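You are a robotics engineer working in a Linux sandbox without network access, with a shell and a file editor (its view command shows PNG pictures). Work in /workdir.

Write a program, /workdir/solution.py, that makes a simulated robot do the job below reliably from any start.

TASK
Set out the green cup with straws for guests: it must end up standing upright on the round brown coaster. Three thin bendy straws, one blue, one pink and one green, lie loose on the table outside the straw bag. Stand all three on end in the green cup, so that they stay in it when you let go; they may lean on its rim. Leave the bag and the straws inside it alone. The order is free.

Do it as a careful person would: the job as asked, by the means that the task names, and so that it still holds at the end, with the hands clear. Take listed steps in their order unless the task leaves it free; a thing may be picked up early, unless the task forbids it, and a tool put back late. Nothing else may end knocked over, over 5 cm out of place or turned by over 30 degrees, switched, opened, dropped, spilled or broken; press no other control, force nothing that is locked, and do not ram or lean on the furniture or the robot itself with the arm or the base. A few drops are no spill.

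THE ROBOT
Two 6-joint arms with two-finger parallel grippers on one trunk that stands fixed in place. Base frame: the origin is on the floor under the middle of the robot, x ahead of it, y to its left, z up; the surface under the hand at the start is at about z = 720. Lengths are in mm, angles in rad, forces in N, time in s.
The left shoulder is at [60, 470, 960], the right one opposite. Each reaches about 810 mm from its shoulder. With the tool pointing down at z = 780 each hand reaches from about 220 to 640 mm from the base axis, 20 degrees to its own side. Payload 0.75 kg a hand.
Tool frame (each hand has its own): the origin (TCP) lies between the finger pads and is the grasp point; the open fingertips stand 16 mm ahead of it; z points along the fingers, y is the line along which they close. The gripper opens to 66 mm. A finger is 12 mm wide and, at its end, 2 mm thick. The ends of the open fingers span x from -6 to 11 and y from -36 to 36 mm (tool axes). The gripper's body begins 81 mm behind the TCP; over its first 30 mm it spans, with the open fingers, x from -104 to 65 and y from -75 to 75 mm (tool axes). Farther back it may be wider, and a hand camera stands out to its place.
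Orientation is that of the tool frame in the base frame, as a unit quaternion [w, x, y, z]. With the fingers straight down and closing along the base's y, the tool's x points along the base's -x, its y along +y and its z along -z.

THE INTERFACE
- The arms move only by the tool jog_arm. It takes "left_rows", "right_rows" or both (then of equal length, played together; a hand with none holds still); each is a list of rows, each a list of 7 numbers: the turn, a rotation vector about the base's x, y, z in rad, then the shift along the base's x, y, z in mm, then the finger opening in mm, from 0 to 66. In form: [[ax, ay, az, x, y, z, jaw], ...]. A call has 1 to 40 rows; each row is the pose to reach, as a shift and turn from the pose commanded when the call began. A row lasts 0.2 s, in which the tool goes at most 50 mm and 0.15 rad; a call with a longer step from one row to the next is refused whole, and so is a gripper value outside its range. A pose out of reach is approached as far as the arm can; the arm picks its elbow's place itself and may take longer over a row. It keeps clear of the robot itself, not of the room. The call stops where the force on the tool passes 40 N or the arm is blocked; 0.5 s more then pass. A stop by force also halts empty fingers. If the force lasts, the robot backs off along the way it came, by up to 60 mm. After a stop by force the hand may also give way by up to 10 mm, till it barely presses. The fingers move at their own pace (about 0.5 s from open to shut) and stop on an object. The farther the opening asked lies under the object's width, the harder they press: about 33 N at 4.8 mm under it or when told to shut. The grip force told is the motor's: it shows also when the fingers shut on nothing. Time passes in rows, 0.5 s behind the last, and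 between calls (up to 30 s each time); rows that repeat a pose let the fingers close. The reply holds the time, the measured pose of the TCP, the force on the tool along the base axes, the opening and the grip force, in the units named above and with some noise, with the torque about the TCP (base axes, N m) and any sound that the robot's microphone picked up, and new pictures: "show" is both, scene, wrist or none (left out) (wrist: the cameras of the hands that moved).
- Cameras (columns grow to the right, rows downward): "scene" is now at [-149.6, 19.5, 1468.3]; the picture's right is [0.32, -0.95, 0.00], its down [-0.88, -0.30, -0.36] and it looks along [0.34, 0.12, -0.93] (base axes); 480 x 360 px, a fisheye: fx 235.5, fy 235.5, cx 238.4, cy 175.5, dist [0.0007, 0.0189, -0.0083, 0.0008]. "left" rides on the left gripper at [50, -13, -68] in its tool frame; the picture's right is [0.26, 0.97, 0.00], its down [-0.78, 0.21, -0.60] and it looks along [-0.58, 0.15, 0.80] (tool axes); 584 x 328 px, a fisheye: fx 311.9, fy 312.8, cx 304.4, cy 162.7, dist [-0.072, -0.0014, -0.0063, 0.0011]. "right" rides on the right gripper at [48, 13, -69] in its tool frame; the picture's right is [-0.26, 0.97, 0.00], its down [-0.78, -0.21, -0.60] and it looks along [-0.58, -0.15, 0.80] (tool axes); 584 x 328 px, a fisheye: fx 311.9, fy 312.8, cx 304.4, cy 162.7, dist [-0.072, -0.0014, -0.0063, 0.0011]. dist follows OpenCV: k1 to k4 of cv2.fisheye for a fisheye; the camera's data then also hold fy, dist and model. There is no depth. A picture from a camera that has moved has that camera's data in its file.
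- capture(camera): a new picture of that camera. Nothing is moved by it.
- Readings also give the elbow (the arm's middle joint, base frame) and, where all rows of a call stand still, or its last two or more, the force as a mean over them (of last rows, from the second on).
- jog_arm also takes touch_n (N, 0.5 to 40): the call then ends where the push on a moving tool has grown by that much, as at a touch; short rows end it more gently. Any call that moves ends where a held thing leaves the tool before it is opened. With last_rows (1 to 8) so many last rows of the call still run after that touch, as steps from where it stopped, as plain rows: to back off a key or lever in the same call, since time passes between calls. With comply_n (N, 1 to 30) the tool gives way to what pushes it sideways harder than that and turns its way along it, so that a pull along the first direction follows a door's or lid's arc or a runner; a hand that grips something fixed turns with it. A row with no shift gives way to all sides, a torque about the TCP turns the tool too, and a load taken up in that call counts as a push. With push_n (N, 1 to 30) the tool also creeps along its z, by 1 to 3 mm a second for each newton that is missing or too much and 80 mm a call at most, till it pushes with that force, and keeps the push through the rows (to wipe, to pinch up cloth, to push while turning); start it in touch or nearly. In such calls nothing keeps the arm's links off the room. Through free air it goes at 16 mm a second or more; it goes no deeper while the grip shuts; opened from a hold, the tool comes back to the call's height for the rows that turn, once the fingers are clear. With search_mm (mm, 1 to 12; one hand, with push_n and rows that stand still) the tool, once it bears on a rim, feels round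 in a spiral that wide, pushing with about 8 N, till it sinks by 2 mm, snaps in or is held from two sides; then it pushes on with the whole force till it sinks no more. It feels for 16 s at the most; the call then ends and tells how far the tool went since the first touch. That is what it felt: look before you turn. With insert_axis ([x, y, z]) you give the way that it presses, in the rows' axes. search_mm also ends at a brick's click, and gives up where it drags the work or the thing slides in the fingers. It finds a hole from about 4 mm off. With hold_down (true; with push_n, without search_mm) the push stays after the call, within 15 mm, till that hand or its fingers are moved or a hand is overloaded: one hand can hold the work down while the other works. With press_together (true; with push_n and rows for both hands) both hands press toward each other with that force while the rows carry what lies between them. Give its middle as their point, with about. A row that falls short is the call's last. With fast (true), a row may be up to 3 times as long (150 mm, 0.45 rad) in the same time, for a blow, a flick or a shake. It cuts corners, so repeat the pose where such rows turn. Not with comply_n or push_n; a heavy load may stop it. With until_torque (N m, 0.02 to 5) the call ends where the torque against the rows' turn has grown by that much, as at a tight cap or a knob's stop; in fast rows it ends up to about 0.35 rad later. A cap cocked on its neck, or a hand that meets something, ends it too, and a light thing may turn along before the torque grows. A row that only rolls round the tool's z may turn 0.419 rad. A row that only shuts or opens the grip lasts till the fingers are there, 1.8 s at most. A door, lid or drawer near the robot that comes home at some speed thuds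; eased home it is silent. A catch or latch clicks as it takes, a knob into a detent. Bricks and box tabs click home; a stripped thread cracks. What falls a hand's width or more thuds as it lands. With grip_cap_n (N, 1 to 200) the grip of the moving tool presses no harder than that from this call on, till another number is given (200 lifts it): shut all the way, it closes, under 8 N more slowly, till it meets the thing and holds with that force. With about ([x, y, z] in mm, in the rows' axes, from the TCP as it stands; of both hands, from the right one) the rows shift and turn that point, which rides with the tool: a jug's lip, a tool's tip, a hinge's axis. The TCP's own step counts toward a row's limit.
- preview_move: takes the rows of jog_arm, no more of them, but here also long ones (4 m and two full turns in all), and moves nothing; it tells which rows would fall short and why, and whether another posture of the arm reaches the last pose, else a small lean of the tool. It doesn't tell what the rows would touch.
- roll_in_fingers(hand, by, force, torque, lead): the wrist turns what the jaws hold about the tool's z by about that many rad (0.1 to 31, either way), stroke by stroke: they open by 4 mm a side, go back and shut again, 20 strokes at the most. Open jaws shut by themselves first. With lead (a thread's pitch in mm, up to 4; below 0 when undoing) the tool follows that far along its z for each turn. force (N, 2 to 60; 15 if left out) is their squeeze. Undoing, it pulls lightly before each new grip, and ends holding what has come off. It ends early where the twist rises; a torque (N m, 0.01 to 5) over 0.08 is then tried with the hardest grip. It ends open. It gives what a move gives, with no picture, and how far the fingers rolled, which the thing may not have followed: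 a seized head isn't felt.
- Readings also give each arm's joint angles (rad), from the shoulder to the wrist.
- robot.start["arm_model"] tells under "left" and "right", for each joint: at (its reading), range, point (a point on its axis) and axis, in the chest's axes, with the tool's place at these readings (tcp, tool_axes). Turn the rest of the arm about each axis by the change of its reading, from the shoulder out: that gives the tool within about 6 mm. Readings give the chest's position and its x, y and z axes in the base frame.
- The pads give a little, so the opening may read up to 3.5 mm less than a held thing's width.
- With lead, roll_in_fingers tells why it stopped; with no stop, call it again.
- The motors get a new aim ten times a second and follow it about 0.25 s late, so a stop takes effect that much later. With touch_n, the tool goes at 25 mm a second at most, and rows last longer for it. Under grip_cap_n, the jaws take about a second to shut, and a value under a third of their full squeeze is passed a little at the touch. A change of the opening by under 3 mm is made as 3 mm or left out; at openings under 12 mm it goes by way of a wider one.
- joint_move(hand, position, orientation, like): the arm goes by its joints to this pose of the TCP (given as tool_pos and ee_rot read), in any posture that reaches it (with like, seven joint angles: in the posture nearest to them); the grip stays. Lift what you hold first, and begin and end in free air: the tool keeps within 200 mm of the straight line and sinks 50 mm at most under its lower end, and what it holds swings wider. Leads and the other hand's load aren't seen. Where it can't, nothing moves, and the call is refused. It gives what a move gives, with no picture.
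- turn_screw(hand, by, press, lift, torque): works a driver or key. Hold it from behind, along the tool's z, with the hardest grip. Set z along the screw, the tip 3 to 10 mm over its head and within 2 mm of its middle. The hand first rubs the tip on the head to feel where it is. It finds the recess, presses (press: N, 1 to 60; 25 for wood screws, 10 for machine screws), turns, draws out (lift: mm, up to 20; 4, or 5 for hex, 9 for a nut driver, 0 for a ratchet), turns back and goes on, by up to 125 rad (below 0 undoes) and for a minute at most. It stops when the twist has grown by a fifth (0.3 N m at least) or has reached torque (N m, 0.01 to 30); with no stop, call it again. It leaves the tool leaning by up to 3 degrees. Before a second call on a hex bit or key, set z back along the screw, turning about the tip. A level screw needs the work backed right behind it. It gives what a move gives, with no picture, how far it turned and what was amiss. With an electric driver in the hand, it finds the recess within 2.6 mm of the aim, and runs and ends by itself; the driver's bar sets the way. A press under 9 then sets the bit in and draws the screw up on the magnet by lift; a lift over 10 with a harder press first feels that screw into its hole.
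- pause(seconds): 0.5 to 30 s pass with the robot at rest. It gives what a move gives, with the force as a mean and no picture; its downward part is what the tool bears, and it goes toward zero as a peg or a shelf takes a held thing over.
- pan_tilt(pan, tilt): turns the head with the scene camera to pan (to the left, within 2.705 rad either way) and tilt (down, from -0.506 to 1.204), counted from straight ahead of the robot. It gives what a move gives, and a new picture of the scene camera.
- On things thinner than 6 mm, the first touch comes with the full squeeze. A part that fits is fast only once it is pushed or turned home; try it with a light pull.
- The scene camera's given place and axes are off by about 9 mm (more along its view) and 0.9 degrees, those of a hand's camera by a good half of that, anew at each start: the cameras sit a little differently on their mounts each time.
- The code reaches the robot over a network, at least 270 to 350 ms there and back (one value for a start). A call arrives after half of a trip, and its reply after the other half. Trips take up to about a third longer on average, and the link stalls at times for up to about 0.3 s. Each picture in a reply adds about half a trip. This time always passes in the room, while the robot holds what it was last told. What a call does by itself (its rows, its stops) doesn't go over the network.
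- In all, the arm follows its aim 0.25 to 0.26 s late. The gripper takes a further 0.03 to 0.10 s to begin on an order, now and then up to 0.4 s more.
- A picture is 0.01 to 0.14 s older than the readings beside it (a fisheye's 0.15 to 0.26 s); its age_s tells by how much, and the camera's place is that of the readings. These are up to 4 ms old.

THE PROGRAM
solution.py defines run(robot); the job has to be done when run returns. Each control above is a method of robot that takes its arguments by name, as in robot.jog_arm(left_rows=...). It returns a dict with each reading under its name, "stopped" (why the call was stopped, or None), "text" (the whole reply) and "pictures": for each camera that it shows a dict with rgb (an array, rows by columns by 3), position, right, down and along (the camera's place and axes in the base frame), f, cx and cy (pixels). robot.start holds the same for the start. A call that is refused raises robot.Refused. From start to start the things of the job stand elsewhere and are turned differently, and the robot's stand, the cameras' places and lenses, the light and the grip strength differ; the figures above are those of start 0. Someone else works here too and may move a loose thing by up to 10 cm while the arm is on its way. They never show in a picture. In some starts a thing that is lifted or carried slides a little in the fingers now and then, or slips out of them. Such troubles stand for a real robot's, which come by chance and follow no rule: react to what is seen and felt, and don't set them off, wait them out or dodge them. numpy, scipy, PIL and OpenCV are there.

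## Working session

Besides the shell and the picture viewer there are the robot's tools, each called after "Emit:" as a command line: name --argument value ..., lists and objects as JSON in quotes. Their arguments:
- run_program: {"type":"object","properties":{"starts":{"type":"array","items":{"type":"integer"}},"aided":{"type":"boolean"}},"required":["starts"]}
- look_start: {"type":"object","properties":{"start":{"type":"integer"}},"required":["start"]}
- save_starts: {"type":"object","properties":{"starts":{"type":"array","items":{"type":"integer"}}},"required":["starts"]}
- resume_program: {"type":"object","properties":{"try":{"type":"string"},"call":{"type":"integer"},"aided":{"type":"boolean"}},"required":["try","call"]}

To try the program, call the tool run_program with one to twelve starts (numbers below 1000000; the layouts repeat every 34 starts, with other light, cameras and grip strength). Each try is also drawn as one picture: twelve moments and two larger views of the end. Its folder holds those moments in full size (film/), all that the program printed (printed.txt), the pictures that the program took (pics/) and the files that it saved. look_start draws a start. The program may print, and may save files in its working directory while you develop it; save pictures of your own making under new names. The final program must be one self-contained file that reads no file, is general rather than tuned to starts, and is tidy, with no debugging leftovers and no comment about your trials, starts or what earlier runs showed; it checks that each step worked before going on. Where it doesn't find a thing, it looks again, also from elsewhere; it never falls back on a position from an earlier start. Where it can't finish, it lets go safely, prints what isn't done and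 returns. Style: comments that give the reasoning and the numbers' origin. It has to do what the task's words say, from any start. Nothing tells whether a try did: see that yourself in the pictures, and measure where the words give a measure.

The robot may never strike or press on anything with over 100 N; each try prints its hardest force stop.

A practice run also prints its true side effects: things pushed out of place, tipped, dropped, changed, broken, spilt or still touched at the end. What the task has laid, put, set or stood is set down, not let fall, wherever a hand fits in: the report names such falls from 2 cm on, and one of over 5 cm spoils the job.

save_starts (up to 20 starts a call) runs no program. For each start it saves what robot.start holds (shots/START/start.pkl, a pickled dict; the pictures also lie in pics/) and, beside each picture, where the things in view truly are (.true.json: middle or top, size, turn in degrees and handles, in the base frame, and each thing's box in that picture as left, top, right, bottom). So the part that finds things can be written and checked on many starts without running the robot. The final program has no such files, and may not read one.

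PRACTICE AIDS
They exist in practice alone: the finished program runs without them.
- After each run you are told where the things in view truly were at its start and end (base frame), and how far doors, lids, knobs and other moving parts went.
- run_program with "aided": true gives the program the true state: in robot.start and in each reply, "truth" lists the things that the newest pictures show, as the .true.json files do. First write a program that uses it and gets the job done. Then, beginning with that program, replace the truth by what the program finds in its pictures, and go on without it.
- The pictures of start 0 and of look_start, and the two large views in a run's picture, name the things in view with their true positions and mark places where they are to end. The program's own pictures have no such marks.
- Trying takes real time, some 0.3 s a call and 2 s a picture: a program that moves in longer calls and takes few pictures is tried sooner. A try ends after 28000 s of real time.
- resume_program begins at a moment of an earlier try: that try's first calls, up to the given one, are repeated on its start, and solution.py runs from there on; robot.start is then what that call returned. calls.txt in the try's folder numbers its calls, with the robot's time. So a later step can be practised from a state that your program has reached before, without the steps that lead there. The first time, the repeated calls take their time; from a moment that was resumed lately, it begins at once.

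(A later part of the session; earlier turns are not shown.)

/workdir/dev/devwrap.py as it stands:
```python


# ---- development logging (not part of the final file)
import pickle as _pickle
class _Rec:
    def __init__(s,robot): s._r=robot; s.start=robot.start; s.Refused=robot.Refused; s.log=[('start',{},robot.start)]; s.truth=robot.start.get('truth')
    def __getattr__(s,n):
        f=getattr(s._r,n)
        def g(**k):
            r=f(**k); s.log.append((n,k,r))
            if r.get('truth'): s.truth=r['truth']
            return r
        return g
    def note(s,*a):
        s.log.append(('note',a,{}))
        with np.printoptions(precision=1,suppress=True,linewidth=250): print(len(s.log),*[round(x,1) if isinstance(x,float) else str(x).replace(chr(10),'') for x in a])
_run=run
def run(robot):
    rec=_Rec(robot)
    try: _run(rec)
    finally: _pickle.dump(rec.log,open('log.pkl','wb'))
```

View /workdir/m0.png

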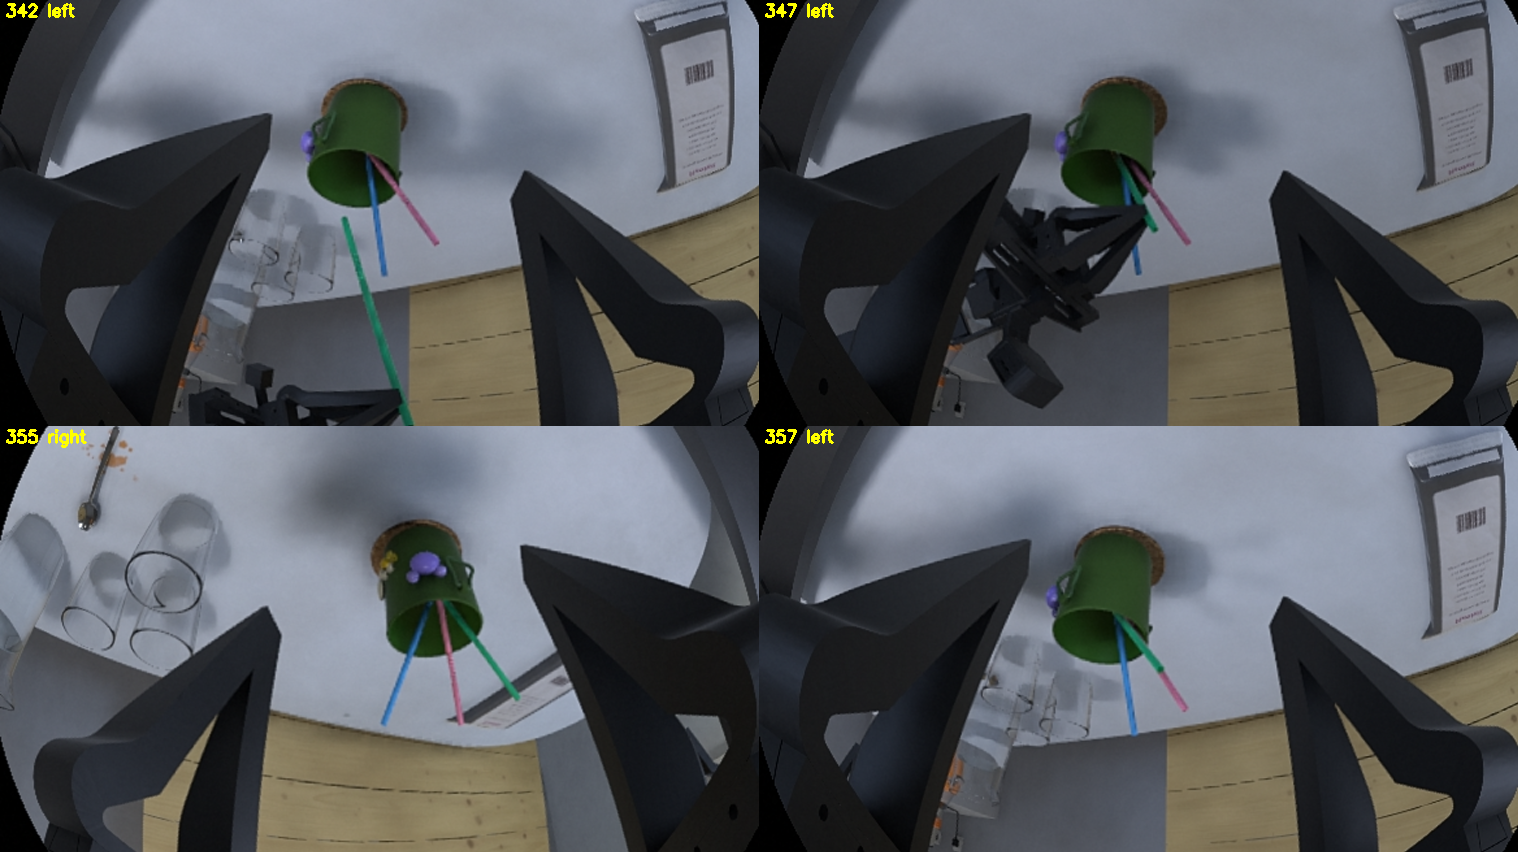

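```bash
cd /workdir/dev; ls -la; wc -l p*.py; cat mk.sh; cat p1_head.py
```

```text
total 328
drwxr-xr-x 3 agent agent  4096 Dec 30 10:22 .
drwxr-xr-x 7 agent agent  4096 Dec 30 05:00 ..
-rw-r--r-- 1 agent agent  5164 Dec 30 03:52 ba.py
-rw-r--r-- 1 agent agent  2927 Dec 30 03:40 base.py
-rw-r--r-- 1 agent agent  4550 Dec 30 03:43 cal.py
-rw-r--r-- 1 agent agent  1960 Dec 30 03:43 cal2.py
-rw-r--r-- 1 agent agent  1413 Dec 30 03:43 col.py
-rw-r--r-- 1 agent agent 73881 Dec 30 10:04 core.py
-rw-r--r-- 1 agent agent   796 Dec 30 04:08 devwrap.py
-rw-r--r-- 1 agent agent   893 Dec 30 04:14 dr.py
-rw-r--r-- 1 agent agent  1576 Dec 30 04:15 dr2.py
-rw-r--r-- 1 agent agent  1808 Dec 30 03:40 e1.py
-rw-r--r-- 1 agent agent  2152 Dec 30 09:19 e10.py
-rw-r--r-- 1 agent agent  2539 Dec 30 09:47 e11.py
-rw-r--r-- 1 agent agent   452 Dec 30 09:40 e12.py
-rw-r--r-- 1 agent agent  1062 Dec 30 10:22 e13.py
-rw-r--r-- 1 agent agent  2443 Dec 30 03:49 e2.py
-rw-r--r-- 1 agent agent  2189 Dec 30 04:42 e3.py
-rw-r--r-- 1 agent agent   587 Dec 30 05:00 e4.py
-rw-r--r-- 1 agent agent   887 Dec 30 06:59 e5.py
-rw-r--r-- 1 agent agent   653 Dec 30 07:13 e6.py
-rw-r--r-- 1 agent agent  2104 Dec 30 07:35 e7.py
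-rw-r--r-- 1 agent agent  2277 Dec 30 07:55 e8.py
-rw-r--r-- 1 agent agent   470 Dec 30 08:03 e9.py
-rw-r--r-- 1 agent agent  1264 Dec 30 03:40 expbase.py
-rw-r--r-- 1 agent agent  2940 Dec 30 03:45 fing.py
-rw-r--r-- 1 agent agent  1148 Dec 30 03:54 fr.py
-rw-r--r-- 1 agent agent   616 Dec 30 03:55 fr2.py
-rw-r--r-- 1 agent agent   782 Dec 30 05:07 g.py
-rw-r--r-- 1 agent agent  1340 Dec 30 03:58 gl.py
-rw-r--r-- 1 agent agent  1066 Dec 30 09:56 lay.py
-rw-r--r-- 1 agent agent  1932 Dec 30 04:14 lib.py
-rwxr-xr-x 1 agent agent   150 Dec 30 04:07 mk.sh
-rw-r--r-- 1 agent agent  2081 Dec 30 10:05 o1.txt
-rw-r--r-- 1 agent agent  2083 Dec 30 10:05 o2.txt
drwxr-xr-x 2 agent agent  4096 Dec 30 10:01 old
-rw-r--r-- 1 agent agent  1938 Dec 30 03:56 orn.py
-rw-r--r-- 1 agent agent  4992 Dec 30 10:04 p1_head.py
-rw-r--r-- 1 agent agent 15452 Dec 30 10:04 p2_view.py
-rw-r--r-- 1 agent agent  7967 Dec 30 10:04 p3_hand.py
-rw-r--r-- 1 agent agent  7558 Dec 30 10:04 p4_cal.py
-rw-r--r-- 1 agent agent  8089 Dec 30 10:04 p5_plan.py
-rw-r--r-- 1 agent agent 29823 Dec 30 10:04 p6_job.py
-rw-r--r-- 1 agent agent   730 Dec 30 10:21 q.py
-rw-r--r-- 1 agent agent  1267 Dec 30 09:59 replay.py
-rw-r--r-- 1 agent agent  1282 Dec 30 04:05 t_cal.py
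-rw-r--r-- 1 agent agent  1852 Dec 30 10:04 t_plan.py
-rw-r--r-- 1 agent agent   894 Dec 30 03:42 view.py
  126 p1_head.py
  283 p2_view.py
  176 p3_hand.py
  132 p4_cal.py
  167 p5_plan.py
  567 p6_job.py
 1451 total
#!/bin/sh
cd /workdir/dev && cat p1_head.py p2_view.py p3_hand.py p4_cal.py p5_plan.py p6_job.py > core.py && cat core.py devwrap.py > ../solution.py
"""Set the green cup on the cork coaster and stand the three loose straws in it.

Lengths are in mm and angles in rad, in the base frame unless a name says otherwise.
"""
import math
from collections import Counter
from contextlib import suppress
from itertools import product

import cv2
import numpy as np
from scipy.ndimage import map_coordinates
from scipy.optimize import least_squares
from scipy.spatial.transform import Rotation

# ---------------------------------------------------------------------------------------------
# The things of the job (sizes as measured on them)

TABLE = 720.0
CUP_RADIUS, CUP_HEIGHT, CUP_WALL, CUP_FLOOR = 42.5, 103.0, 2.5, 4.0
COASTER_RADIUS, COASTER_HEIGHT = 50.0, 6.0
SHAPE = {"cup": (CUP_RADIUS, CUP_HEIGHT), "coaster": (COASTER_RADIUS, COASTER_HEIGHT)}
# The cup's outside bears a purple figure and, at these angles round from it, two loops.
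FIGURE_REACH, FIGURE_HEIGHT = 54.0, 69.0
ORNAMENTS = np.radians([0.0, -36.0, 144.0])
GLASS_RADIUS, GLASS_HEIGHT = 38.5, 92.0
STRAW_LENGTH, STRAW_RADIUS = 197.0, 3.0
STRAWS = ("blue", "pink", "green")
# Hues in degrees, once the table's own colour is taken for white (see View).
HUE = {"coaster": 5, "cup": 60, "green": 125, "blue": 172, "figure": 227, "pink": 318}

# ---------------------------------------------------------------------------------------------
# The robot (link lengths and ranges as in robot.start["arm_model"])

SIDES = ("left", "right")
OTHER = {"left": "right", "right": "left"}
OUTWARD = {"left": 1.0, "right": -1.0}
UPPER_ARM, FOREARM, HAND, CRANK = 305.85, 300.0, 199.7, 0.196
# The joints' ranges less 0.1; the elbow and the wrist also keep away from their straight
# postures, near which a small step of the tool takes a large one of the joints.
JOINT_LOW = np.array([-2.95, -1.7, 0.6, -2.95, 0.25, -2.95])
JOINT_HIGH = np.array([2.95, 1.12, 3.0, 2.95, 2.1, 2.95])
PLAY = np.radians([0.1, 0.9, 0.25, 0.15, 0.2, 0.15])  # by how much friction holds each joint back
FLANGE = np.array([[0.0, 0, 1], [0, 1, 0], [-1, 0, 0]])  # tool axes in the last link's axes
DOWN = np.diag([-1.0, 1.0, -1.0])                        # fingers down, camera facing ahead
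UP = np.array([0.0, 0.0, 1.0])
OPEN = 66.0
# Outlines of the fingertips as the hand's camera sees them (tool x and z on the gripping face): a
# point of the upper edge, the two corners of the end, a point of the lower edge.
NEAR_FINGER = np.array([[20.5, -17.0], [8.5, 16.0], [-1.7, 16.0], [-3.5, 2.0]])
FAR_FINGER = np.array([[13.8, -7.0], [8.5, 16.0], [-1.7, 16.0], [-5.2, 0.5]])
PADS = np.array([3.4, 0.0, 14.0])  # where the fingertips hold a straw, in the tool frame


def rot_x(a):
    c, s = math.cos(a), math.sin(a)
    return np.array([[1, 0, 0], [0, c, -s], [0, s, c]])


def rot_y(a):
    c, s = math.cos(a), math.sin(a)
    return np.array([[c, 0, s], [0, 1, 0], [-s, 0, c]])


def rot_z(a):
    c, s = math.cos(a), math.sin(a)
    return np.array([[c, -s, 0], [s, c, 0], [0, 0, 1]])


def turn(vector):
    """Rotation matrix of a rotation vector."""
    return cv2.Rodrigues(np.array(vector, float))[0]


def turn_vector(matrix):
    return Rotation.from_matrix(matrix).as_rotvec()


def unit(v):
    return v / np.linalg.norm(v, axis=-1, keepdims=True)


def heading(angle):
    return np.array([math.cos(angle), math.sin(angle), 0.0])


def wrap(angle):
    return (angle + math.pi) % (2 * math.pi) - math.pi


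def tool_axes(yaw, pitch=0.0, roll=0.0):
    """Fingers down with the camera facing along yaw; pitch swings them that way, roll sideways."""
    return rot_z(yaw) @ rot_y(-pitch) @ rot_x(roll) @ DOWN


def shoulder(side):
    return np.array([60.0, 470.0 * OUTWARD[side], 960.0])


def forward(side, q):
    """TCP, tool axes, elbow and wrist for six joint angles (the left arm mirrors the right)."""
    s = -OUTWARD[side]
    waist = rot_z(s * q[0])
    elbow = shoulder(side) + UPPER_ARM * (waist @ rot_y(q[1] + CRANK))[:, 2]
    forearm = waist @ rot_y(q[1] + q[2] - math.pi / 2)
    wrist = elbow + FOREARM * forearm[:, 0]
    axes = forearm @ rot_x(s * q[3]) @ rot_y(q[4]) @ rot_x(s * q[5]) @ FLANGE
    return wrist + HAND * axes[:, 2], axes, elbow, wrist


def inverse(side, tcp, axes):
    """Joint angles with the elbow up and the wrist bent forward, or None beyond reach."""
    s = -OUTWARD[side]
    x, y, z = tcp - HAND * axes[:, 2] - shoulder(side)
    span = math.sqrt(x * x + y * y + z * z)
    if not 120 < span < UPPER_ARM + FOREARM - 1:
        return None
    yaw, rise = math.atan2(y, x), math.asin(z / span)
    lift = math.acos((UPPER_ARM**2 + span**2 - FOREARM**2) / (2 * UPPER_ARM * span)) + rise
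    droop = math.acos((FOREARM**2 + span**2 - UPPER_ARM**2) / (2 * FOREARM * span)) - rise
    m = (rot_z(yaw) @ rot_y(droop)).T @ axes @ FLANGE.T
    return np.array([s * yaw, math.pi / 2 - lift - CRANK, droop + lift + CRANK,
                     s * math.atan2(m[1, 0], -m[2, 0]), math.acos(max(-1, min(1, m[0, 0]))),
                     s * math.atan2(m[0, 1], m[0, 2])])
```

```bash
cd /workdir/dev; cat p2_view.py
```

```text
# ---------------------------------------------------------------------------------------------
# Pictures

def sample(image, pixels):
    """Bilinear values of a one-channel image; 0 outside it."""
    return map_coordinates(image, [pixels[..., 1], pixels[..., 0]], order=1)


def edge_near(image, pixels, normals, reach):
    """Shift each pixel along its normal onto the dark-to-bright edge, to a part of a pixel."""
    steps = np.arange(-reach, reach + 0.1, 0.25)
    profile = sample(image, pixels[:, None] + steps[None, :, None] * normals[:, None])
    weight = np.maximum(np.diff(profile, axis=1), 0) ** 2
    return pixels + normals * (weight @ (steps[1:] - 0.125) / (weight.sum(1) + 1e-6))[:, None]


def cylinder_miss(origin, rays, foot, radius, height):
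    """By how much each ray passes outside an upright cylinder, and how far away that is."""
    sink = np.minimum(rays[:, 2], -1e-3)
    near, far = (foot[2] + height - origin[2]) / sink, (foot[2] - origin[2]) / sink
    offset, flat = origin[:2] - foot[:2], rays[:, :2]
    way = np.clip(-(flat @ offset) / ((flat**2).sum(1) + 1e-9), near, far)
    return np.linalg.norm(offset + flat * way[:, None], axis=1) - radius, way


def on_level(origin, rays, z):
    """Where rays meet the level z; rays that do not sink land very far away."""
    return origin + rays * ((z - origin[2]) / np.minimum(rays[..., 2], -1e-3))[..., None]


def stated_place(picture):
    """A camera's place and axes as the robot states them, with the rounding taken out."""
    u, _, vt = np.linalg.svd(np.stack([picture["right"], picture["down"], picture["along"]], 1))
    return np.array(picture["position"], float), u @ vt


def in_work_area(p):
    """The part of the table that the hands can reach, with a rim to spare."""
    return 100 < p[0] < 850 and abs(p[1]) < 600


class Streak:
    """A straight stripe in a picture: its two end rays, and what lies just beyond each end."""

    def __init__(self, ends, beyond, width):
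        self.ends, self.beyond, self.width = ends, beyond, width
        self.normal = unit(np.cross(ends[0], ends[1]))


class View:
    """One picture, taken from a known place, with its colours told against the white table."""

    def __init__(self, camera, picture, origin, axes, joints=None):
        self.camera, self.joints, self.origin, self.axes = camera, joints, origin, axes
        self.focal = np.array([picture["f"], picture.get("fy", picture["f"])], float)
        self.centre = np.array([picture["cx"], picture["cy"]], float)
        self.dist = np.array(picture.get("dist", np.zeros(4)), float)
        self.fine = camera != "scene"  # from the head, a straw is hardly two pixels wide
        rgb = cv2.GaussianBlur(np.asarray(picture["rgb"], np.float32), (0, 0), 0.8)
        self.size = np.array(rgb.shape[1::-1])
        self.rgb = rgb / self._table_colour(rgb)
        self.level = self.rgb.mean(2)
        # Logarithms make the colour independent of shade; the 0.05 tames grain in the dark.
        red, green, blue = np.moveaxis(np.log(self.rgb + 0.05), 2, 0)
        u, v = (red - blue) / math.sqrt(2), (2 * green - red - blue) / math.sqrt(6)
        self.hue, self.strength = np.degrees(np.arctan2(v, u)), np.hypot(u, v)
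        self.bare = ((self.strength < 0.16) & (self.level > 0.42)).astype(np.float32)
        self.black = ((self.strength < 0.2) & (self.level < 0.36)).astype(np.float32)

    def _table_colour(self, rgb):
        """The table is the brightest large thing where the work area is expected."""
        x, y = np.meshgrid(np.arange(200.0, 800, 8), np.arange(-400.0, 400, 8))
        pixels = self.project(np.stack([x.ravel(), y.ravel(), np.full(x.size, TABLE)], 1))
        pixels = np.unique(pixels[self.contains(pixels)].astype(int), axis=0)
        colours = rgb[pixels[:, 1], pixels[:, 0]] if len(pixels) > 300 else rgb.reshape(-1, 3)
        blue = colours[:, 2]  # the channel in which the wooden wall is dark
        return np.maximum(np.median(colours[blue >= np.percentile(blue, 70)], axis=0), 20)

    def _bend(self, angle):
        return 1 + sum(k * angle ** (2 * i + 2) for i, k in enumerate(self.dist))

    def project_local(self, v):
        """Pixels of points given in the camera's axes (OpenCV's fisheye model)."""
        off_axis = np.linalg.norm(v[..., :2], axis=-1, keepdims=True) + 1e-9
        angle = np.minimum(np.arctan2(off_axis, v[..., 2:]), 1.5)
        return self.centre + self.focal * angle * self._bend(angle) * v[..., :2] / off_axis

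    def project(self, points):
        return self.project_local((points - self.origin) @ self.axes)

    def rays(self, pixels):
        """Unit rays of pixels in the camera's axes."""
        v = (pixels - self.centre) / self.focal
        angle = bent = np.linalg.norm(v, axis=-1, keepdims=True) + 1e-9
        for _ in range(8):
            angle = bent / self._bend(angle)
        return np.concatenate([np.sin(angle) * v / bent, np.cos(angle)], axis=-1)

    def contains(self, pixels, border=2):
        return np.all((pixels >= border) & (pixels < self.size - 1 - border), axis=-1)

    def coloured(self, name, hue_range, strength):
        off_hue = np.abs((self.hue - HUE[name] + 180) % 360 - 180)
        return ((off_hue < hue_range) & (self.strength > strength)).astype(np.uint8)

    @staticmethod
    def patches(mask, least):
        """Connected patches of a mask, largest first, as masks."""
        count, labels, stats, _ = cv2.connectedComponentsWithStats(mask)
        order = sorted(range(1, count), key=lambda k: -stats[k, cv2.CC_STAT_AREA])
        return [labels == k for k in order[:12] if stats[k, cv2.CC_STAT_AREA] >= least]

    def _outline(self, patch):
        """Rays along a patch's edge, only where it borders on bare table and so is not hidden."""
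        contours = cv2.findContours(patch.astype(np.uint8), cv2.RETR_EXTERNAL,
                                    cv2.CHAIN_APPROX_NONE)[0]
        ring = max(contours, key=len)[:, 0].astype(float)
        along = np.roll(ring, -3, axis=0) - np.roll(ring, 3, axis=0) + 1e-6
        normals = unit(np.stack([-along[:, 1], along[:, 0]], 1))
        reach = 4.0 if self.fine else 3.0
        free = (sample(self.bare, ring + reach * normals) > 0.9) & self.contains(ring, 6)
        return self.rays(edge_near(self.rgb[..., 2], ring[free], normals[free], reach))

    def find_round(self, name, base=TABLE, slack=2.5):
        """The coaster or the upright cup: (middle of its foot, rays of its outline) or None.

        The thing's known shape is slid over the table until it fits a patch of its colour; that
        rejects the stain, the sponge and the bottle, and copes with a part being hidden.
        """
        radius, height = SHAPE[name]
        mask = self.coloured(name, 14, 0.27) if name == "coaster" else self.coloured(name, 24, 0.25)
        best, best_score = None, 0.0
        for patch in self.patches(mask, 200 if self.fine else 60):
            inside = np.argwhere(patch)[:, ::-1].astype(float)
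            area, inside = len(inside), self.rays(inside[::max(1, len(inside) // 60)]) @ self.axes.T
            guess = on_level(self.origin, unit(inside.mean(0)), base + height / 2)
            pixel = np.linalg.norm(guess - self.origin) / self.focal[0]
            if not in_work_area(guess) or not 500 < area * pixel**2 < 20000:
                continue
            outline = self._outline(patch)
            if len(outline) * pixel < 90:  # under a third of the way round fixes no place
                continue
            edge = outline @ self.axes.T

            def miss(xy, rays):
                return cylinder_miss(self.origin, rays, (*xy, base), radius, height)[0]

            def misfit(xy):
                return (np.minimum(np.abs(miss(xy, edge[::3])), 10).mean()
                        + np.clip(miss(xy, inside), 0, 10).mean())

            start = min((guess[:2] + d for d in product(range(-48, 49, 8), repeat=2)), key=misfit)
            xy = least_squares(miss, start, args=(edge,), loss="cauchy", f_scale=slack / 2).x
            fits = np.abs(miss(xy, edge)) < max(slack, pixel)
            score = fits.sum() * pixel
            if fits.mean() > 0.6 and (miss(xy, inside) < 6).mean() > 0.9 and score > best_score:
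                best, best_score = (np.array([*xy, base]), outline[fits]), score
        return best

    def streaks(self, colour):
        """Straight stripes of a straw's colour, largest first; pieces in one line are joined."""
        tint = self.strength * np.cos(np.radians(self.hue - HUE[colour]))
        # Taking away whatever is wider than a straw removes the bluish floor and shadows.
        kernel = np.ones((45, 45) if self.fine else (7, 7), np.uint8)
        thin = cv2.morphologyEx(np.maximum(tint, 0), cv2.MORPH_TOPHAT, kernel)
        least = 0.17 if self.fine else 0.085
        mask = self.coloured(colour, 22, least) & (thin > least) & (self.level > 0.14)
        pieces = [np.argwhere(p)[:, ::-1] for p in self.patches(mask, 25 if self.fine else 10)]
        found = []
        while pieces:
            pixels = pieces.pop(0)
            rays = self.rays(pixels)
            _, spread, (middle, along, normal) = np.linalg.svd(rays, full_matrices=False)
            if spread[1] < 2.5 * spread[2]:
                continue
            width = math.sqrt(12 / len(rays)) * spread[2]  # of an evenly filled stripe
            in_line = [np.abs(self.rays(p) @ normal).mean() < 0.8 * width for p in pieces]
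            pixels = np.vstack([pixels] + [p for p, yes in zip(pieces, in_line) if yes])
            pieces = [p for p, yes in zip(pieces, in_line) if not yes]
            found.append(self._streak(pixels, tint, width))
        return found

    def _streak(self, pixels, tint, width):
        rays = self.rays(pixels)
        weight = np.sqrt(tint[pixels[:, 1], pixels[:, 0]])[:, None]
        middle, along, _ = np.linalg.svd(rays * weight, full_matrices=False)[2]
        middle = middle * np.sign(middle[2])
        angles = np.arctan2(rays @ along, rays @ middle)
        ends, beyond = [], []
        for limit, way in ((angles.min(), -1), (angles.max(), 1)):
            # The true end lies where the colour has faded to half, whatever the blur.
            steps = limit + way * np.arange(-10, 8.1, 0.25) / self.focal[0]
            line = np.outer(np.cos(steps), middle) + np.outer(np.sin(steps), along)
            trace = self.project_local(line)
            profile = sample(tint * self.level, trace)
            strong = np.nonzero(profile[:49] >= 0.5 * np.median(profile[:24]))[0]
            ends.append(line[strong[-1] if len(strong) else 40])
            past = trace[52:]
            if not self.contains(past).all() or sample(self.black, past).mean() > 0.3:
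                beyond.append("hidden")
            else:
                beyond.append("table" if sample(self.bare, past).mean() > 0.7 else "thing")
        return Streak(np.array(ends), beyond, width)

    def find_lying(self, colour, slack, cup=None):
        """A straw on the table: (visible ends, which of them are true ends, streak) or None."""
        for streak in self.streaks(colour):
            rays = streak.ends @ self.axes.T
            if cup is not None:  # what ends in the cup's mouth may be standing in it
                mouth = on_level(self.origin, rays, cup[2] + CUP_HEIGHT) - cup
                if np.linalg.norm(mouth[:, :2], axis=1).min() < CUP_RADIUS + 15:
                    continue
            ends = on_level(self.origin, rays, TABLE + STRAW_RADIUS)
            length = np.linalg.norm(ends[1] - ends[0])
            width = streak.width * np.linalg.norm(ends - self.origin, axis=1).mean()
            true = [b == "table" for b in streak.beyond]
            shortest = STRAW_LENGTH - slack if all(true) else 40
            if (in_work_area(ends.mean(0)) and shortest < length < STRAW_LENGTH + slack
                    and 3 < width < (14 if self.fine else 20)):
                return ends, true, streak
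        return None

    def whole_straw(self, found, former=None):
        """Both ends of a lying straw that may be partly hidden, counted from its surest end."""
        ends, true, _ = found
        along = unit(ends[1] - ends[0])
        middle = ends.mean(0)
        if any(true):
            k = min((k for k in (0, 1) if true[k]), key=lambda k: math.dist(ends[k], self.origin))
            middle = ends[k] + (0.5 - k) * STRAW_LENGTH * along
        elif former is not None:
            room = max(0, STRAW_LENGTH - math.dist(*ends)) / 2
            middle += np.clip((former.mean(0) - middle) @ along, -room, room) * along
        return middle + np.outer((-0.5, 0.5), STRAW_LENGTH * along)

    def find_standing(self, colour, cup):
        """The foot and top of a straw that rises out of the cup's mouth, or None."""
        # The ways to rest: on the rim, with the foot at the opposite wall or on its way there.
        azimuth, skew, slid = np.reshape(np.meshgrid(np.radians(range(0, 360, 5)),
                                                     np.radians(range(-60, 61, 20)),
                                                     (1.0, 0.6, 0.2)), (3, -1, 1))
        inner = CUP_RADIUS - CUP_WALL - STRAW_RADIUS
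        rims, feet = (cup + np.hstack([r * np.cos(a), r * np.sin(a), 0 * a + z]) for r, a, z in
                      ((inner, azimuth, CUP_HEIGHT), (-inner * slid, azimuth + skew, CUP_FLOOR)))
        tops = feet + STRAW_LENGTH * unit(rims - feet)
        for streak in self.streaks(colour):
            rays = streak.ends @ self.axes.T
            mouth = on_level(self.origin, np.linspace(*rays, 21), cup[2] + CUP_HEIGHT)
            radii = np.linalg.norm((mouth - cup)[:, :2], axis=1)
            # A straw on the table behind the cup ends at the mouth's edge and never shows in it.
            if (radii < inner - 3).sum() < 3 or min(radii[0], radii[-1]) > CUP_RADIUS + 4:
                continue
            miss = (np.abs((rims - self.origin) @ self.axes @ streak.normal)
                    + np.linalg.norm(np.cross(tops[:, None] - self.origin, rays), axis=2).min(1)
                    + (3 * np.abs(skew) + 6 * (1 - slid))[:, 0])
            if miss.min() < 20:
                return np.array([feet[miss.argmin()], tops[miss.argmin()]])
        return None

    def find_held(self, colour, pose):
        """The direction, in the tool frame, of the long part of a pinched straw, or None.

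        The straw can pivot between the pads, but not leave the plane between them.
        """
        eye = (self.origin - pose[0]) @ pose[1]
        for streak in self.streaks(colour):
            rays = streak.ends @ self.axes.T @ pose[1]
            near, far = sorted(eye - rays * (eye[1] / rays[:, 1:2]) - PADS, key=np.linalg.norm)
            along = unit(far - near)
            if np.linalg.norm(np.cross(near, along)) < 25 and 60 < math.dist(near, far) < 1.3 * STRAW_LENGTH:
                return along
        return None

    def find_figure(self, cup):
        """The direction in which the purple figure sticks out of the cup, or None."""
        for patch in self.patches(self.coloured("figure", 22, 0.2) & (self.level > 0.2), 25):
            ray = unit(self.rays(np.argwhere(patch)[:, ::-1]).mean(0)) @ self.axes.T
            out = on_level(self.origin, ray, cup[2] + FIGURE_HEIGHT) - cup
            if abs(math.hypot(*out[:2]) - FIGURE_REACH) < 16:
                return math.atan2(out[1], out[0])
        return None
```

```bash
cd /workdir/dev; cat p3_hand.py; cat p4_cal.py
```

```text
# ---------------------------------------------------------------------------------------------
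# Moving an arm. A pose is a pair (TCP, tool axes); a path is a list of joint angles.

class Setback(Exception):
    """A step did not work out; the job then looks afresh and tries again."""


def shifted(pose, by):
    return pose[0] + by, pose[1]


def backed_off(pose, distance):
    return shifted(pose, -distance * pose[1][:, 2])


def separation(a, b):
    """Distance and angle between two poses."""
    cosine = (np.trace(a[1].T @ b[1]) - 1) / 2
    return np.linalg.norm(a[0] - b[0]), math.acos(max(-1, min(1, cosine)))


def paced(side, path, step):
    """The path cut into rows of at most step mm, leaving room under the limits of a row."""
    fine = np.vstack([np.linspace(a, b, 2 + int(np.abs(b - a).max() / 0.05))
                      for a, b in zip(path, path[1:])])
    poses = [forward(side, q) for q in fine]
    moves = np.array([separation(a, b) for a, b in zip(poses, poses[1:])]) / (step, step / 320)
    swings = np.abs(np.diff(fine, axis=0)).max(1) / (step / 200)
    clock = np.cumsum(np.r_[0, np.maximum(moves.max(1), swings) + 1e-9])
    ticks = np.linspace(0, clock[-1], math.ceil(clock[-1]) + 1)[1:]
    return np.stack([np.interp(ticks, clock, angles) for angles in fine.T], 1)


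class Hand:
    """One arm: where it truly is, and how to steer it in spite of the friction in its joints."""

    def __init__(self, robot, side):
        self.robot, self.side = robot, side
        self.offsets = np.zeros(6)  # true joint angles less the readings; found by calibrate()
        self.lead = np.zeros(6)     # commanded joint angles less the readings
        self.jaw = OPEN
        self.straw = None           # points along a held straw, in the tool frame
        self._read(robot.start)
        (tcp, axes), (origin, camera) = self.pose, stated_place(robot.start["pictures"][side])
        # The camera's place and axes in the tool frame; calibrate() improves on the stated ones.
        self.mount = self.stated_mount = (origin - tcp) @ axes, axes.T @ camera

    def _read(self, reply):
        # The third of the seven readings belongs to a joint that these arms do not have.
        self.readings = np.delete(reply[self.side + "_joint angles"], 2)
        self.width, self.force = reply[self.side + "_width"], reply[self.side + "_grasp_force"]

    @property
    def joints(self):
        return self.readings + self.offsets

    @property
    def pose(self):
        return forward(self.side, self.joints)[:2]

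    def reach(self, pose):
        """Joint angles for a pose, or None where they would come close to a limit."""
        q = inverse(self.side, *pose)
        if q is not None and np.all((JOINT_LOW < q - self.offsets) & (q - self.offsets < JOINT_HIGH)):
            return q
        return None

    def line(self, *poses):
        """The path along straight lines through poses, or None if the arm cannot follow it."""
        path = []
        for a, b in zip(poses, poses[1:]):
            distance, angle = separation(a, b)
            swing = turn_vector(b[1] @ a[1].T)
            for part in np.linspace(0, 1, 2 + int(max(distance / 20, angle / 0.1))):
                q = self.reach((a[0] + part * (b[0] - a[0]), turn(part * swing) @ a[1]))
                if q is None or (path and np.abs(q - path[-1]).max() > 0.5):
                    return None
                path.append(q)
        return path

    def _jog(self, aims, pressing=False, **options):
        """One call through the given joint angles; returns why it was stopped, or None."""
        tcp, axes = forward(self.side, self.readings + self.lead)[:2]
        rows, last, lead = [], self.joints, self.lead
        for q in aims:
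            # A joint trails its command by its play, so the command leads in the way it turns.
            lead, last = np.clip(lead + 6 * (q - last), -PLAY, PLAY), q
            aim = forward(self.side, q - self.offsets + lead)
            rows.append([*turn_vector(aim[1] @ axes.T).tolist(), *(aim[0] - tcp).tolist(), self.jaw])
        reply = self.robot.jog_arm(**{self.side + "_rows": rows}, **options)
        self._read(reply)
        # A stop sets the command back to where the tool is.
        self.lead = np.zeros(6) if reply["stopped"] else last + lead - self.joints
        if not pressing:
            self.lead = np.clip(self.lead, -PLAY, PLAY)
        return reply["stopped"]

    def follow(self, path, step=26.0, within=6.0):
        """Go along a path through free air and come to rest near its end."""
        aims = list(paced(self.side, [self.joints, *path], step))
        calls = [aims[k:k + 38] for k in range(0, len(aims), 38)]
        goal = forward(self.side, aims[-1])
        for call in calls + 3 * [None]:
            distance, angle = separation(self.pose, goal)
            if call is None and distance < within and angle < within / 150:
                return
            call = call or list(paced(self.side, [self.joints, aims[-1]], 3))[:38]
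            stopped = self._jog(call + call[-1:])
            if stopped:
                raise Setback(f"the {self.side} arm was stopped ({stopped})")
        if separation(self.pose, goal)[0] > 15:
            raise Setback(f"the {self.side} arm did not arrive")

    def slide(self, *poses, step=15.0, within=3.0):
        """Go along straight lines through poses."""
        path = self.line(self.pose, *poses)
        if path is None:
            raise Setback(f"the {self.side} arm cannot reach that far")
        self.follow(path, step, within)

    def feel(self, pose, step=3.0, pressing=False):
        """Creep toward a pose, without insisting where something is in the way."""
        path = self.line(self.pose, pose)
        if path is None:
            raise Setback(f"the {self.side} arm cannot reach that far")
        aims = list(paced(self.side, path, step))[:39]
        self._jog(aims + aims[-1:], pressing)

    def touch_down(self, pose):
        """Lower the hand, expecting to bear on something at about pose; returns the height.

        Friction drowns the force reading, so the touch is told by the tool staying behind.
        """
        for depth in (4, 8, 12):
            self.feel(shifted(pose, -depth * UP), pressing=True)
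            if self.pose[0][2] > pose[0][2] - depth + 3.5:
                break
        return self.pose[0][2]

    def _row(self, shift, count=1, **options):
        rows = count * [[0.0, 0.0, 0.0, *map(float, shift), self.jaw]]
        self._read(self.robot.jog_arm(**{self.side + "_rows": rows}, **options))

    def sink_to(self, height):
        """Come down to within 0.7 mm of a height, from a little above and without passing it.

        Once all joints have broken loose, the tool follows its command one to one.
        """
        for _ in range(8):
            gap = self.pose[0][2] - height
            if gap > 0.7:
                self._row(-0.7 * min(gap, 12) * UP, 2)

    def set_jaw(self, opening, cap=None):
        """Move the fingers with the arm at rest. Under a cap they take a second, or five rows."""
        self.jaw = float(opening)
        self._row(np.zeros(3), 5 if cap else 1, **({"grip_cap_n": cap} if cap else {}))

    def holds_straw(self):
        """Empty fingers read 0.2 N at most, a pinched straw 0.7 N with half that of noise."""
        for _ in range(5):
            if self.force > 0.35:
                return True
            self._read(self.robot.pause(seconds=0.5))
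        return False

    def camera_place(self, readings):
        tcp, axes = forward(self.side, readings + self.offsets)[:2]
        return tcp + axes @ self.mount[0], axes @ self.mount[1]

    def look(self):
        self._read(self.robot.pause(seconds=0.5))  # pictures are up to 0.26 s old
        picture = self.robot.capture(camera=self.side)["pictures"][self.side]
        return View(self.side, picture, *self.camera_place(self.readings), self.readings)


# ---------------------------------------------------------------------------------------------
# Calibration. The joints read up to 6 degrees wrong and the cameras sit a few mm off, while a
# straw is 6 mm thick. Both errors are fixed for a start, so one survey of the table finds them.

def fingertip_corners(hand, views):
    """The corners of the open fingertips: their places in the tool frame and their pixels."""
    # The fingers are the only thing that stays dark in all of a hand's pictures.
    image = np.percentile([v.level for v in views], 80, axis=0).astype(np.float32)
    contrast = np.log(image + 0.12)
    shifts = np.array(list(product(range(-36, 37), repeat=2)), float)[:, None]
    places, pixels = [], []
    for outline, y in ((NEAR_FINGER, -OPEN / 2), (FAR_FINGER, OPEN / 2)):
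        points = np.insert(outline, 1, y * OUTWARD[hand.side], axis=1)
        corners = views[0].project_local((points - hand.mount[0]) @ hand.mount[1])
        dots, normals = [], []
        for a, b in zip(corners, corners[1:]):
            normal = unit((b - a)[::-1] * (-1, 1))
            dots += list(np.linspace(a, b, 16)[2:-2])
            normals += 12 * [normal * np.sign(normal @ (a + b - corners[0] - corners[3]))]
        dots, normals = np.array(dots), np.array(normals)
        rise = (sample(contrast, dots + shifts + 2 * normals)
                - sample(contrast, dots + shifts - 2 * normals))
        dots += shifts[np.clip(rise, -0.3, 0.5).mean(1).argmax()]
        edges = edge_near(image, dots, normals, 5).reshape(3, 12, 2).astype(np.float32)
        lines = [cv2.fitLine(edge, cv2.DIST_L1, 0, 0.01, 0.01).ravel() for edge in edges]
        for a, b, point in zip(lines, lines[1:], points[1:]):
            way = np.linalg.lstsq(np.c_[a[:2], -b[:2]], b[2:] - a[2:], rcond=None)[0][0]
            pixels.append(a[2:] + way * a[:2])
            places.append(point)
    return np.array(places), np.array(pixels)


class Sighting:
    """A thing seen in one view before calibration, when lengths may be a sixth off."""

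    def __init__(self, view, name):
        self.view, self.name = view, name
        self.found = view.find_round(name, slack=4) if name in SHAPE else view.find_lying(name, 30)

    def place(self):
        """The thing's x, y and heading by this view alone."""
        if self.name in SHAPE:
            return np.array([*self.found[0][:2], 0.0])
        a, b = self.view.whole_straw(self.found)
        return np.array([*(a + b)[:2] / 2, math.atan2(*(b - a)[1::-1])])

    def misfit(self, origin, axes, place):
        """In pixels, weighted by how sharply each feature is found."""
        if self.name in SHAPE:
            rays = self.found[1][np.linspace(0, len(self.found[1]) - 1, 16).astype(int)] @ axes.T
            miss, way = cylinder_miss(origin, rays, (*place[:2], TABLE), *SHAPE[self.name])
            return 0.5 * miss / way * self.view.focal[0]
        _, true, streak = self.found
        ends = on_level(origin, streak.ends @ axes.T, TABLE + STRAW_RADIUS)
        scale = self.view.focal[0] / np.linalg.norm(ends - origin, axis=1)
        along, across = rot_z(place[2])[:2, :2].T @ (ends[:, :2] - place[:2]).T
        too_far = along - STRAW_LENGTH / 2 * np.sign(along - along[::-1])
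        return np.r_[1.5 * across * scale, 0.7 * (too_far * scale)[true]]


def calibrate(hands, views):
    """Make all views agree on where things are; returns the correction of the head's camera.

    The unknowns are each arm's joint offsets and camera mount, the head camera's place and the
    things' places. The things' known sizes set the scale, the fingertips tie camera to fingers.
    """
    sightings = [Sighting(view, name) for view in views for name in (*SHAPE, *STRAWS)]
    # A thing that the head's first and last view show at different places has been moved.
    names = []
    for name in {s.name: None for s in sightings if s.found}:
        by_head = [s.place()[:2] for s in sightings if s.name == name and s.found and not s.view.fine]
        if not by_head or (len(by_head) > 1 and math.dist(by_head[0], by_head[-1]) < 10):
            names.append(name)
    sightings = [s for s in sightings if s.found and s.name in names]
    places = np.array([next(s for s in sightings if s.name == n).place() for n in names])
    own = [[v for v in views if v.camera == hand.side] for hand in hands]
    corners = [fingertip_corners(hand, seen) for hand, seen in zip(hands, own)]
    heads = [(v, v.origin, v.axes) for v in views if not v.fine]
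    # How far off each unknown may be, after the robot's description.
    spread = np.array(2 * (6 * [0.05] + 3 * [4] + 3 * [0.006]) + 3 * [6] + 3 * [0.01]
                      + len(names) * [50, 50, 0.3])

    def adopt(x):
        for hand, seen, part in zip(hands, own, x[:24].reshape(2, 12)):
            place, axes = hand.stated_mount
            hand.offsets, hand.mount = part[:6], (place + part[6:9], axes @ turn(part[9:]))
            for view in seen:
                view.origin, view.axes = hand.camera_place(view.joints)
        for view, origin, axes in heads:
            view.origin, view.axes = origin + x[24:27], turn(x[27:30]) @ axes
        moved = places + x[30:].reshape(-1, 3)
        return [s.misfit(s.view.origin, s.view.axes, moved[names.index(s.name)]) for s in sightings]

    def misfit(x):
        parts = adopt(x) + [0.7 * x / spread]
        for hand, seen, (points, pixels) in zip(hands, own, corners):
            local = (points - hand.mount[0]) @ hand.mount[1]
            parts.append(0.7 * (seen[0].project_local(local) - pixels).ravel())
            # The offsets turn the tool by degrees but shift it by no more than some mm.
            q = seen[0].joints
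            parts.append((forward(hand.side, q + hand.offsets)[0] - forward(hand.side, q)[0]) / 8)
        return np.concatenate(parts)

    x = np.zeros(len(spread))
    for loss, scale in (("soft_l1", 2), ("cauchy", 1), ("soft_l1", 1)):
        x = least_squares(misfit, x, loss=loss, f_scale=scale, x_scale=spread, max_nfev=15).x
        if loss == "cauchy":  # what still does not fit was taken for something that it is not
            sightings = [s for s, miss in zip(sightings, adopt(x)) if np.abs(miss).mean() < 2.5]
    adopt(x)
    fewest = min(sum(s.view.camera == hand.side for s in sightings) for hand in hands)
    return (x[24:27], turn(x[27:30])), fewest


def find_glasses(views):
    """Middles of the clear tumblers, told by the thin dark ring that their rims draw."""
    grid = np.stack(np.meshgrid(np.arange(200.0, 860, 2), np.arange(-600.0, 600, 2),
                                [TABLE + GLASS_HEIGHT], indexing="ij"), -1)[:, :, 0]
    ring = np.zeros((43, 43), np.float32)  # drawn in sixteenths of the grid's 2 mm cells
    cv2.circle(ring, (21 * 16, 21 * 16), int(GLASS_RADIUS * 8), 1.0, shift=4)
    score = np.zeros(grid.shape[:2])
    for view in (v for v in views if v.fine):
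        thin = cv2.morphologyEx(np.log(view.level + 0.05), cv2.MORPH_BLACKHAT, np.ones((7, 7)))
        thin *= (view.strength < 0.25) & (cv2.dilate(view.level, np.ones((5, 5))) > 0.42)
        lines = cv2.dilate(sample(np.minimum(thin / 0.12, 1), view.project(grid)), np.ones((2, 2)))
        score = np.maximum(score, cv2.filter2D(lines, -1, ring / ring.sum()))
    glasses = []
    while score.max() > 0.86:  # other clutter does not close the ring that far
        glasses.append(grid[np.unravel_index(score.argmax(), score.shape)])
        score[np.linalg.norm(grid - glasses[-1], axis=2) < 2 * GLASS_RADIUS] = 0
    return glasses
```

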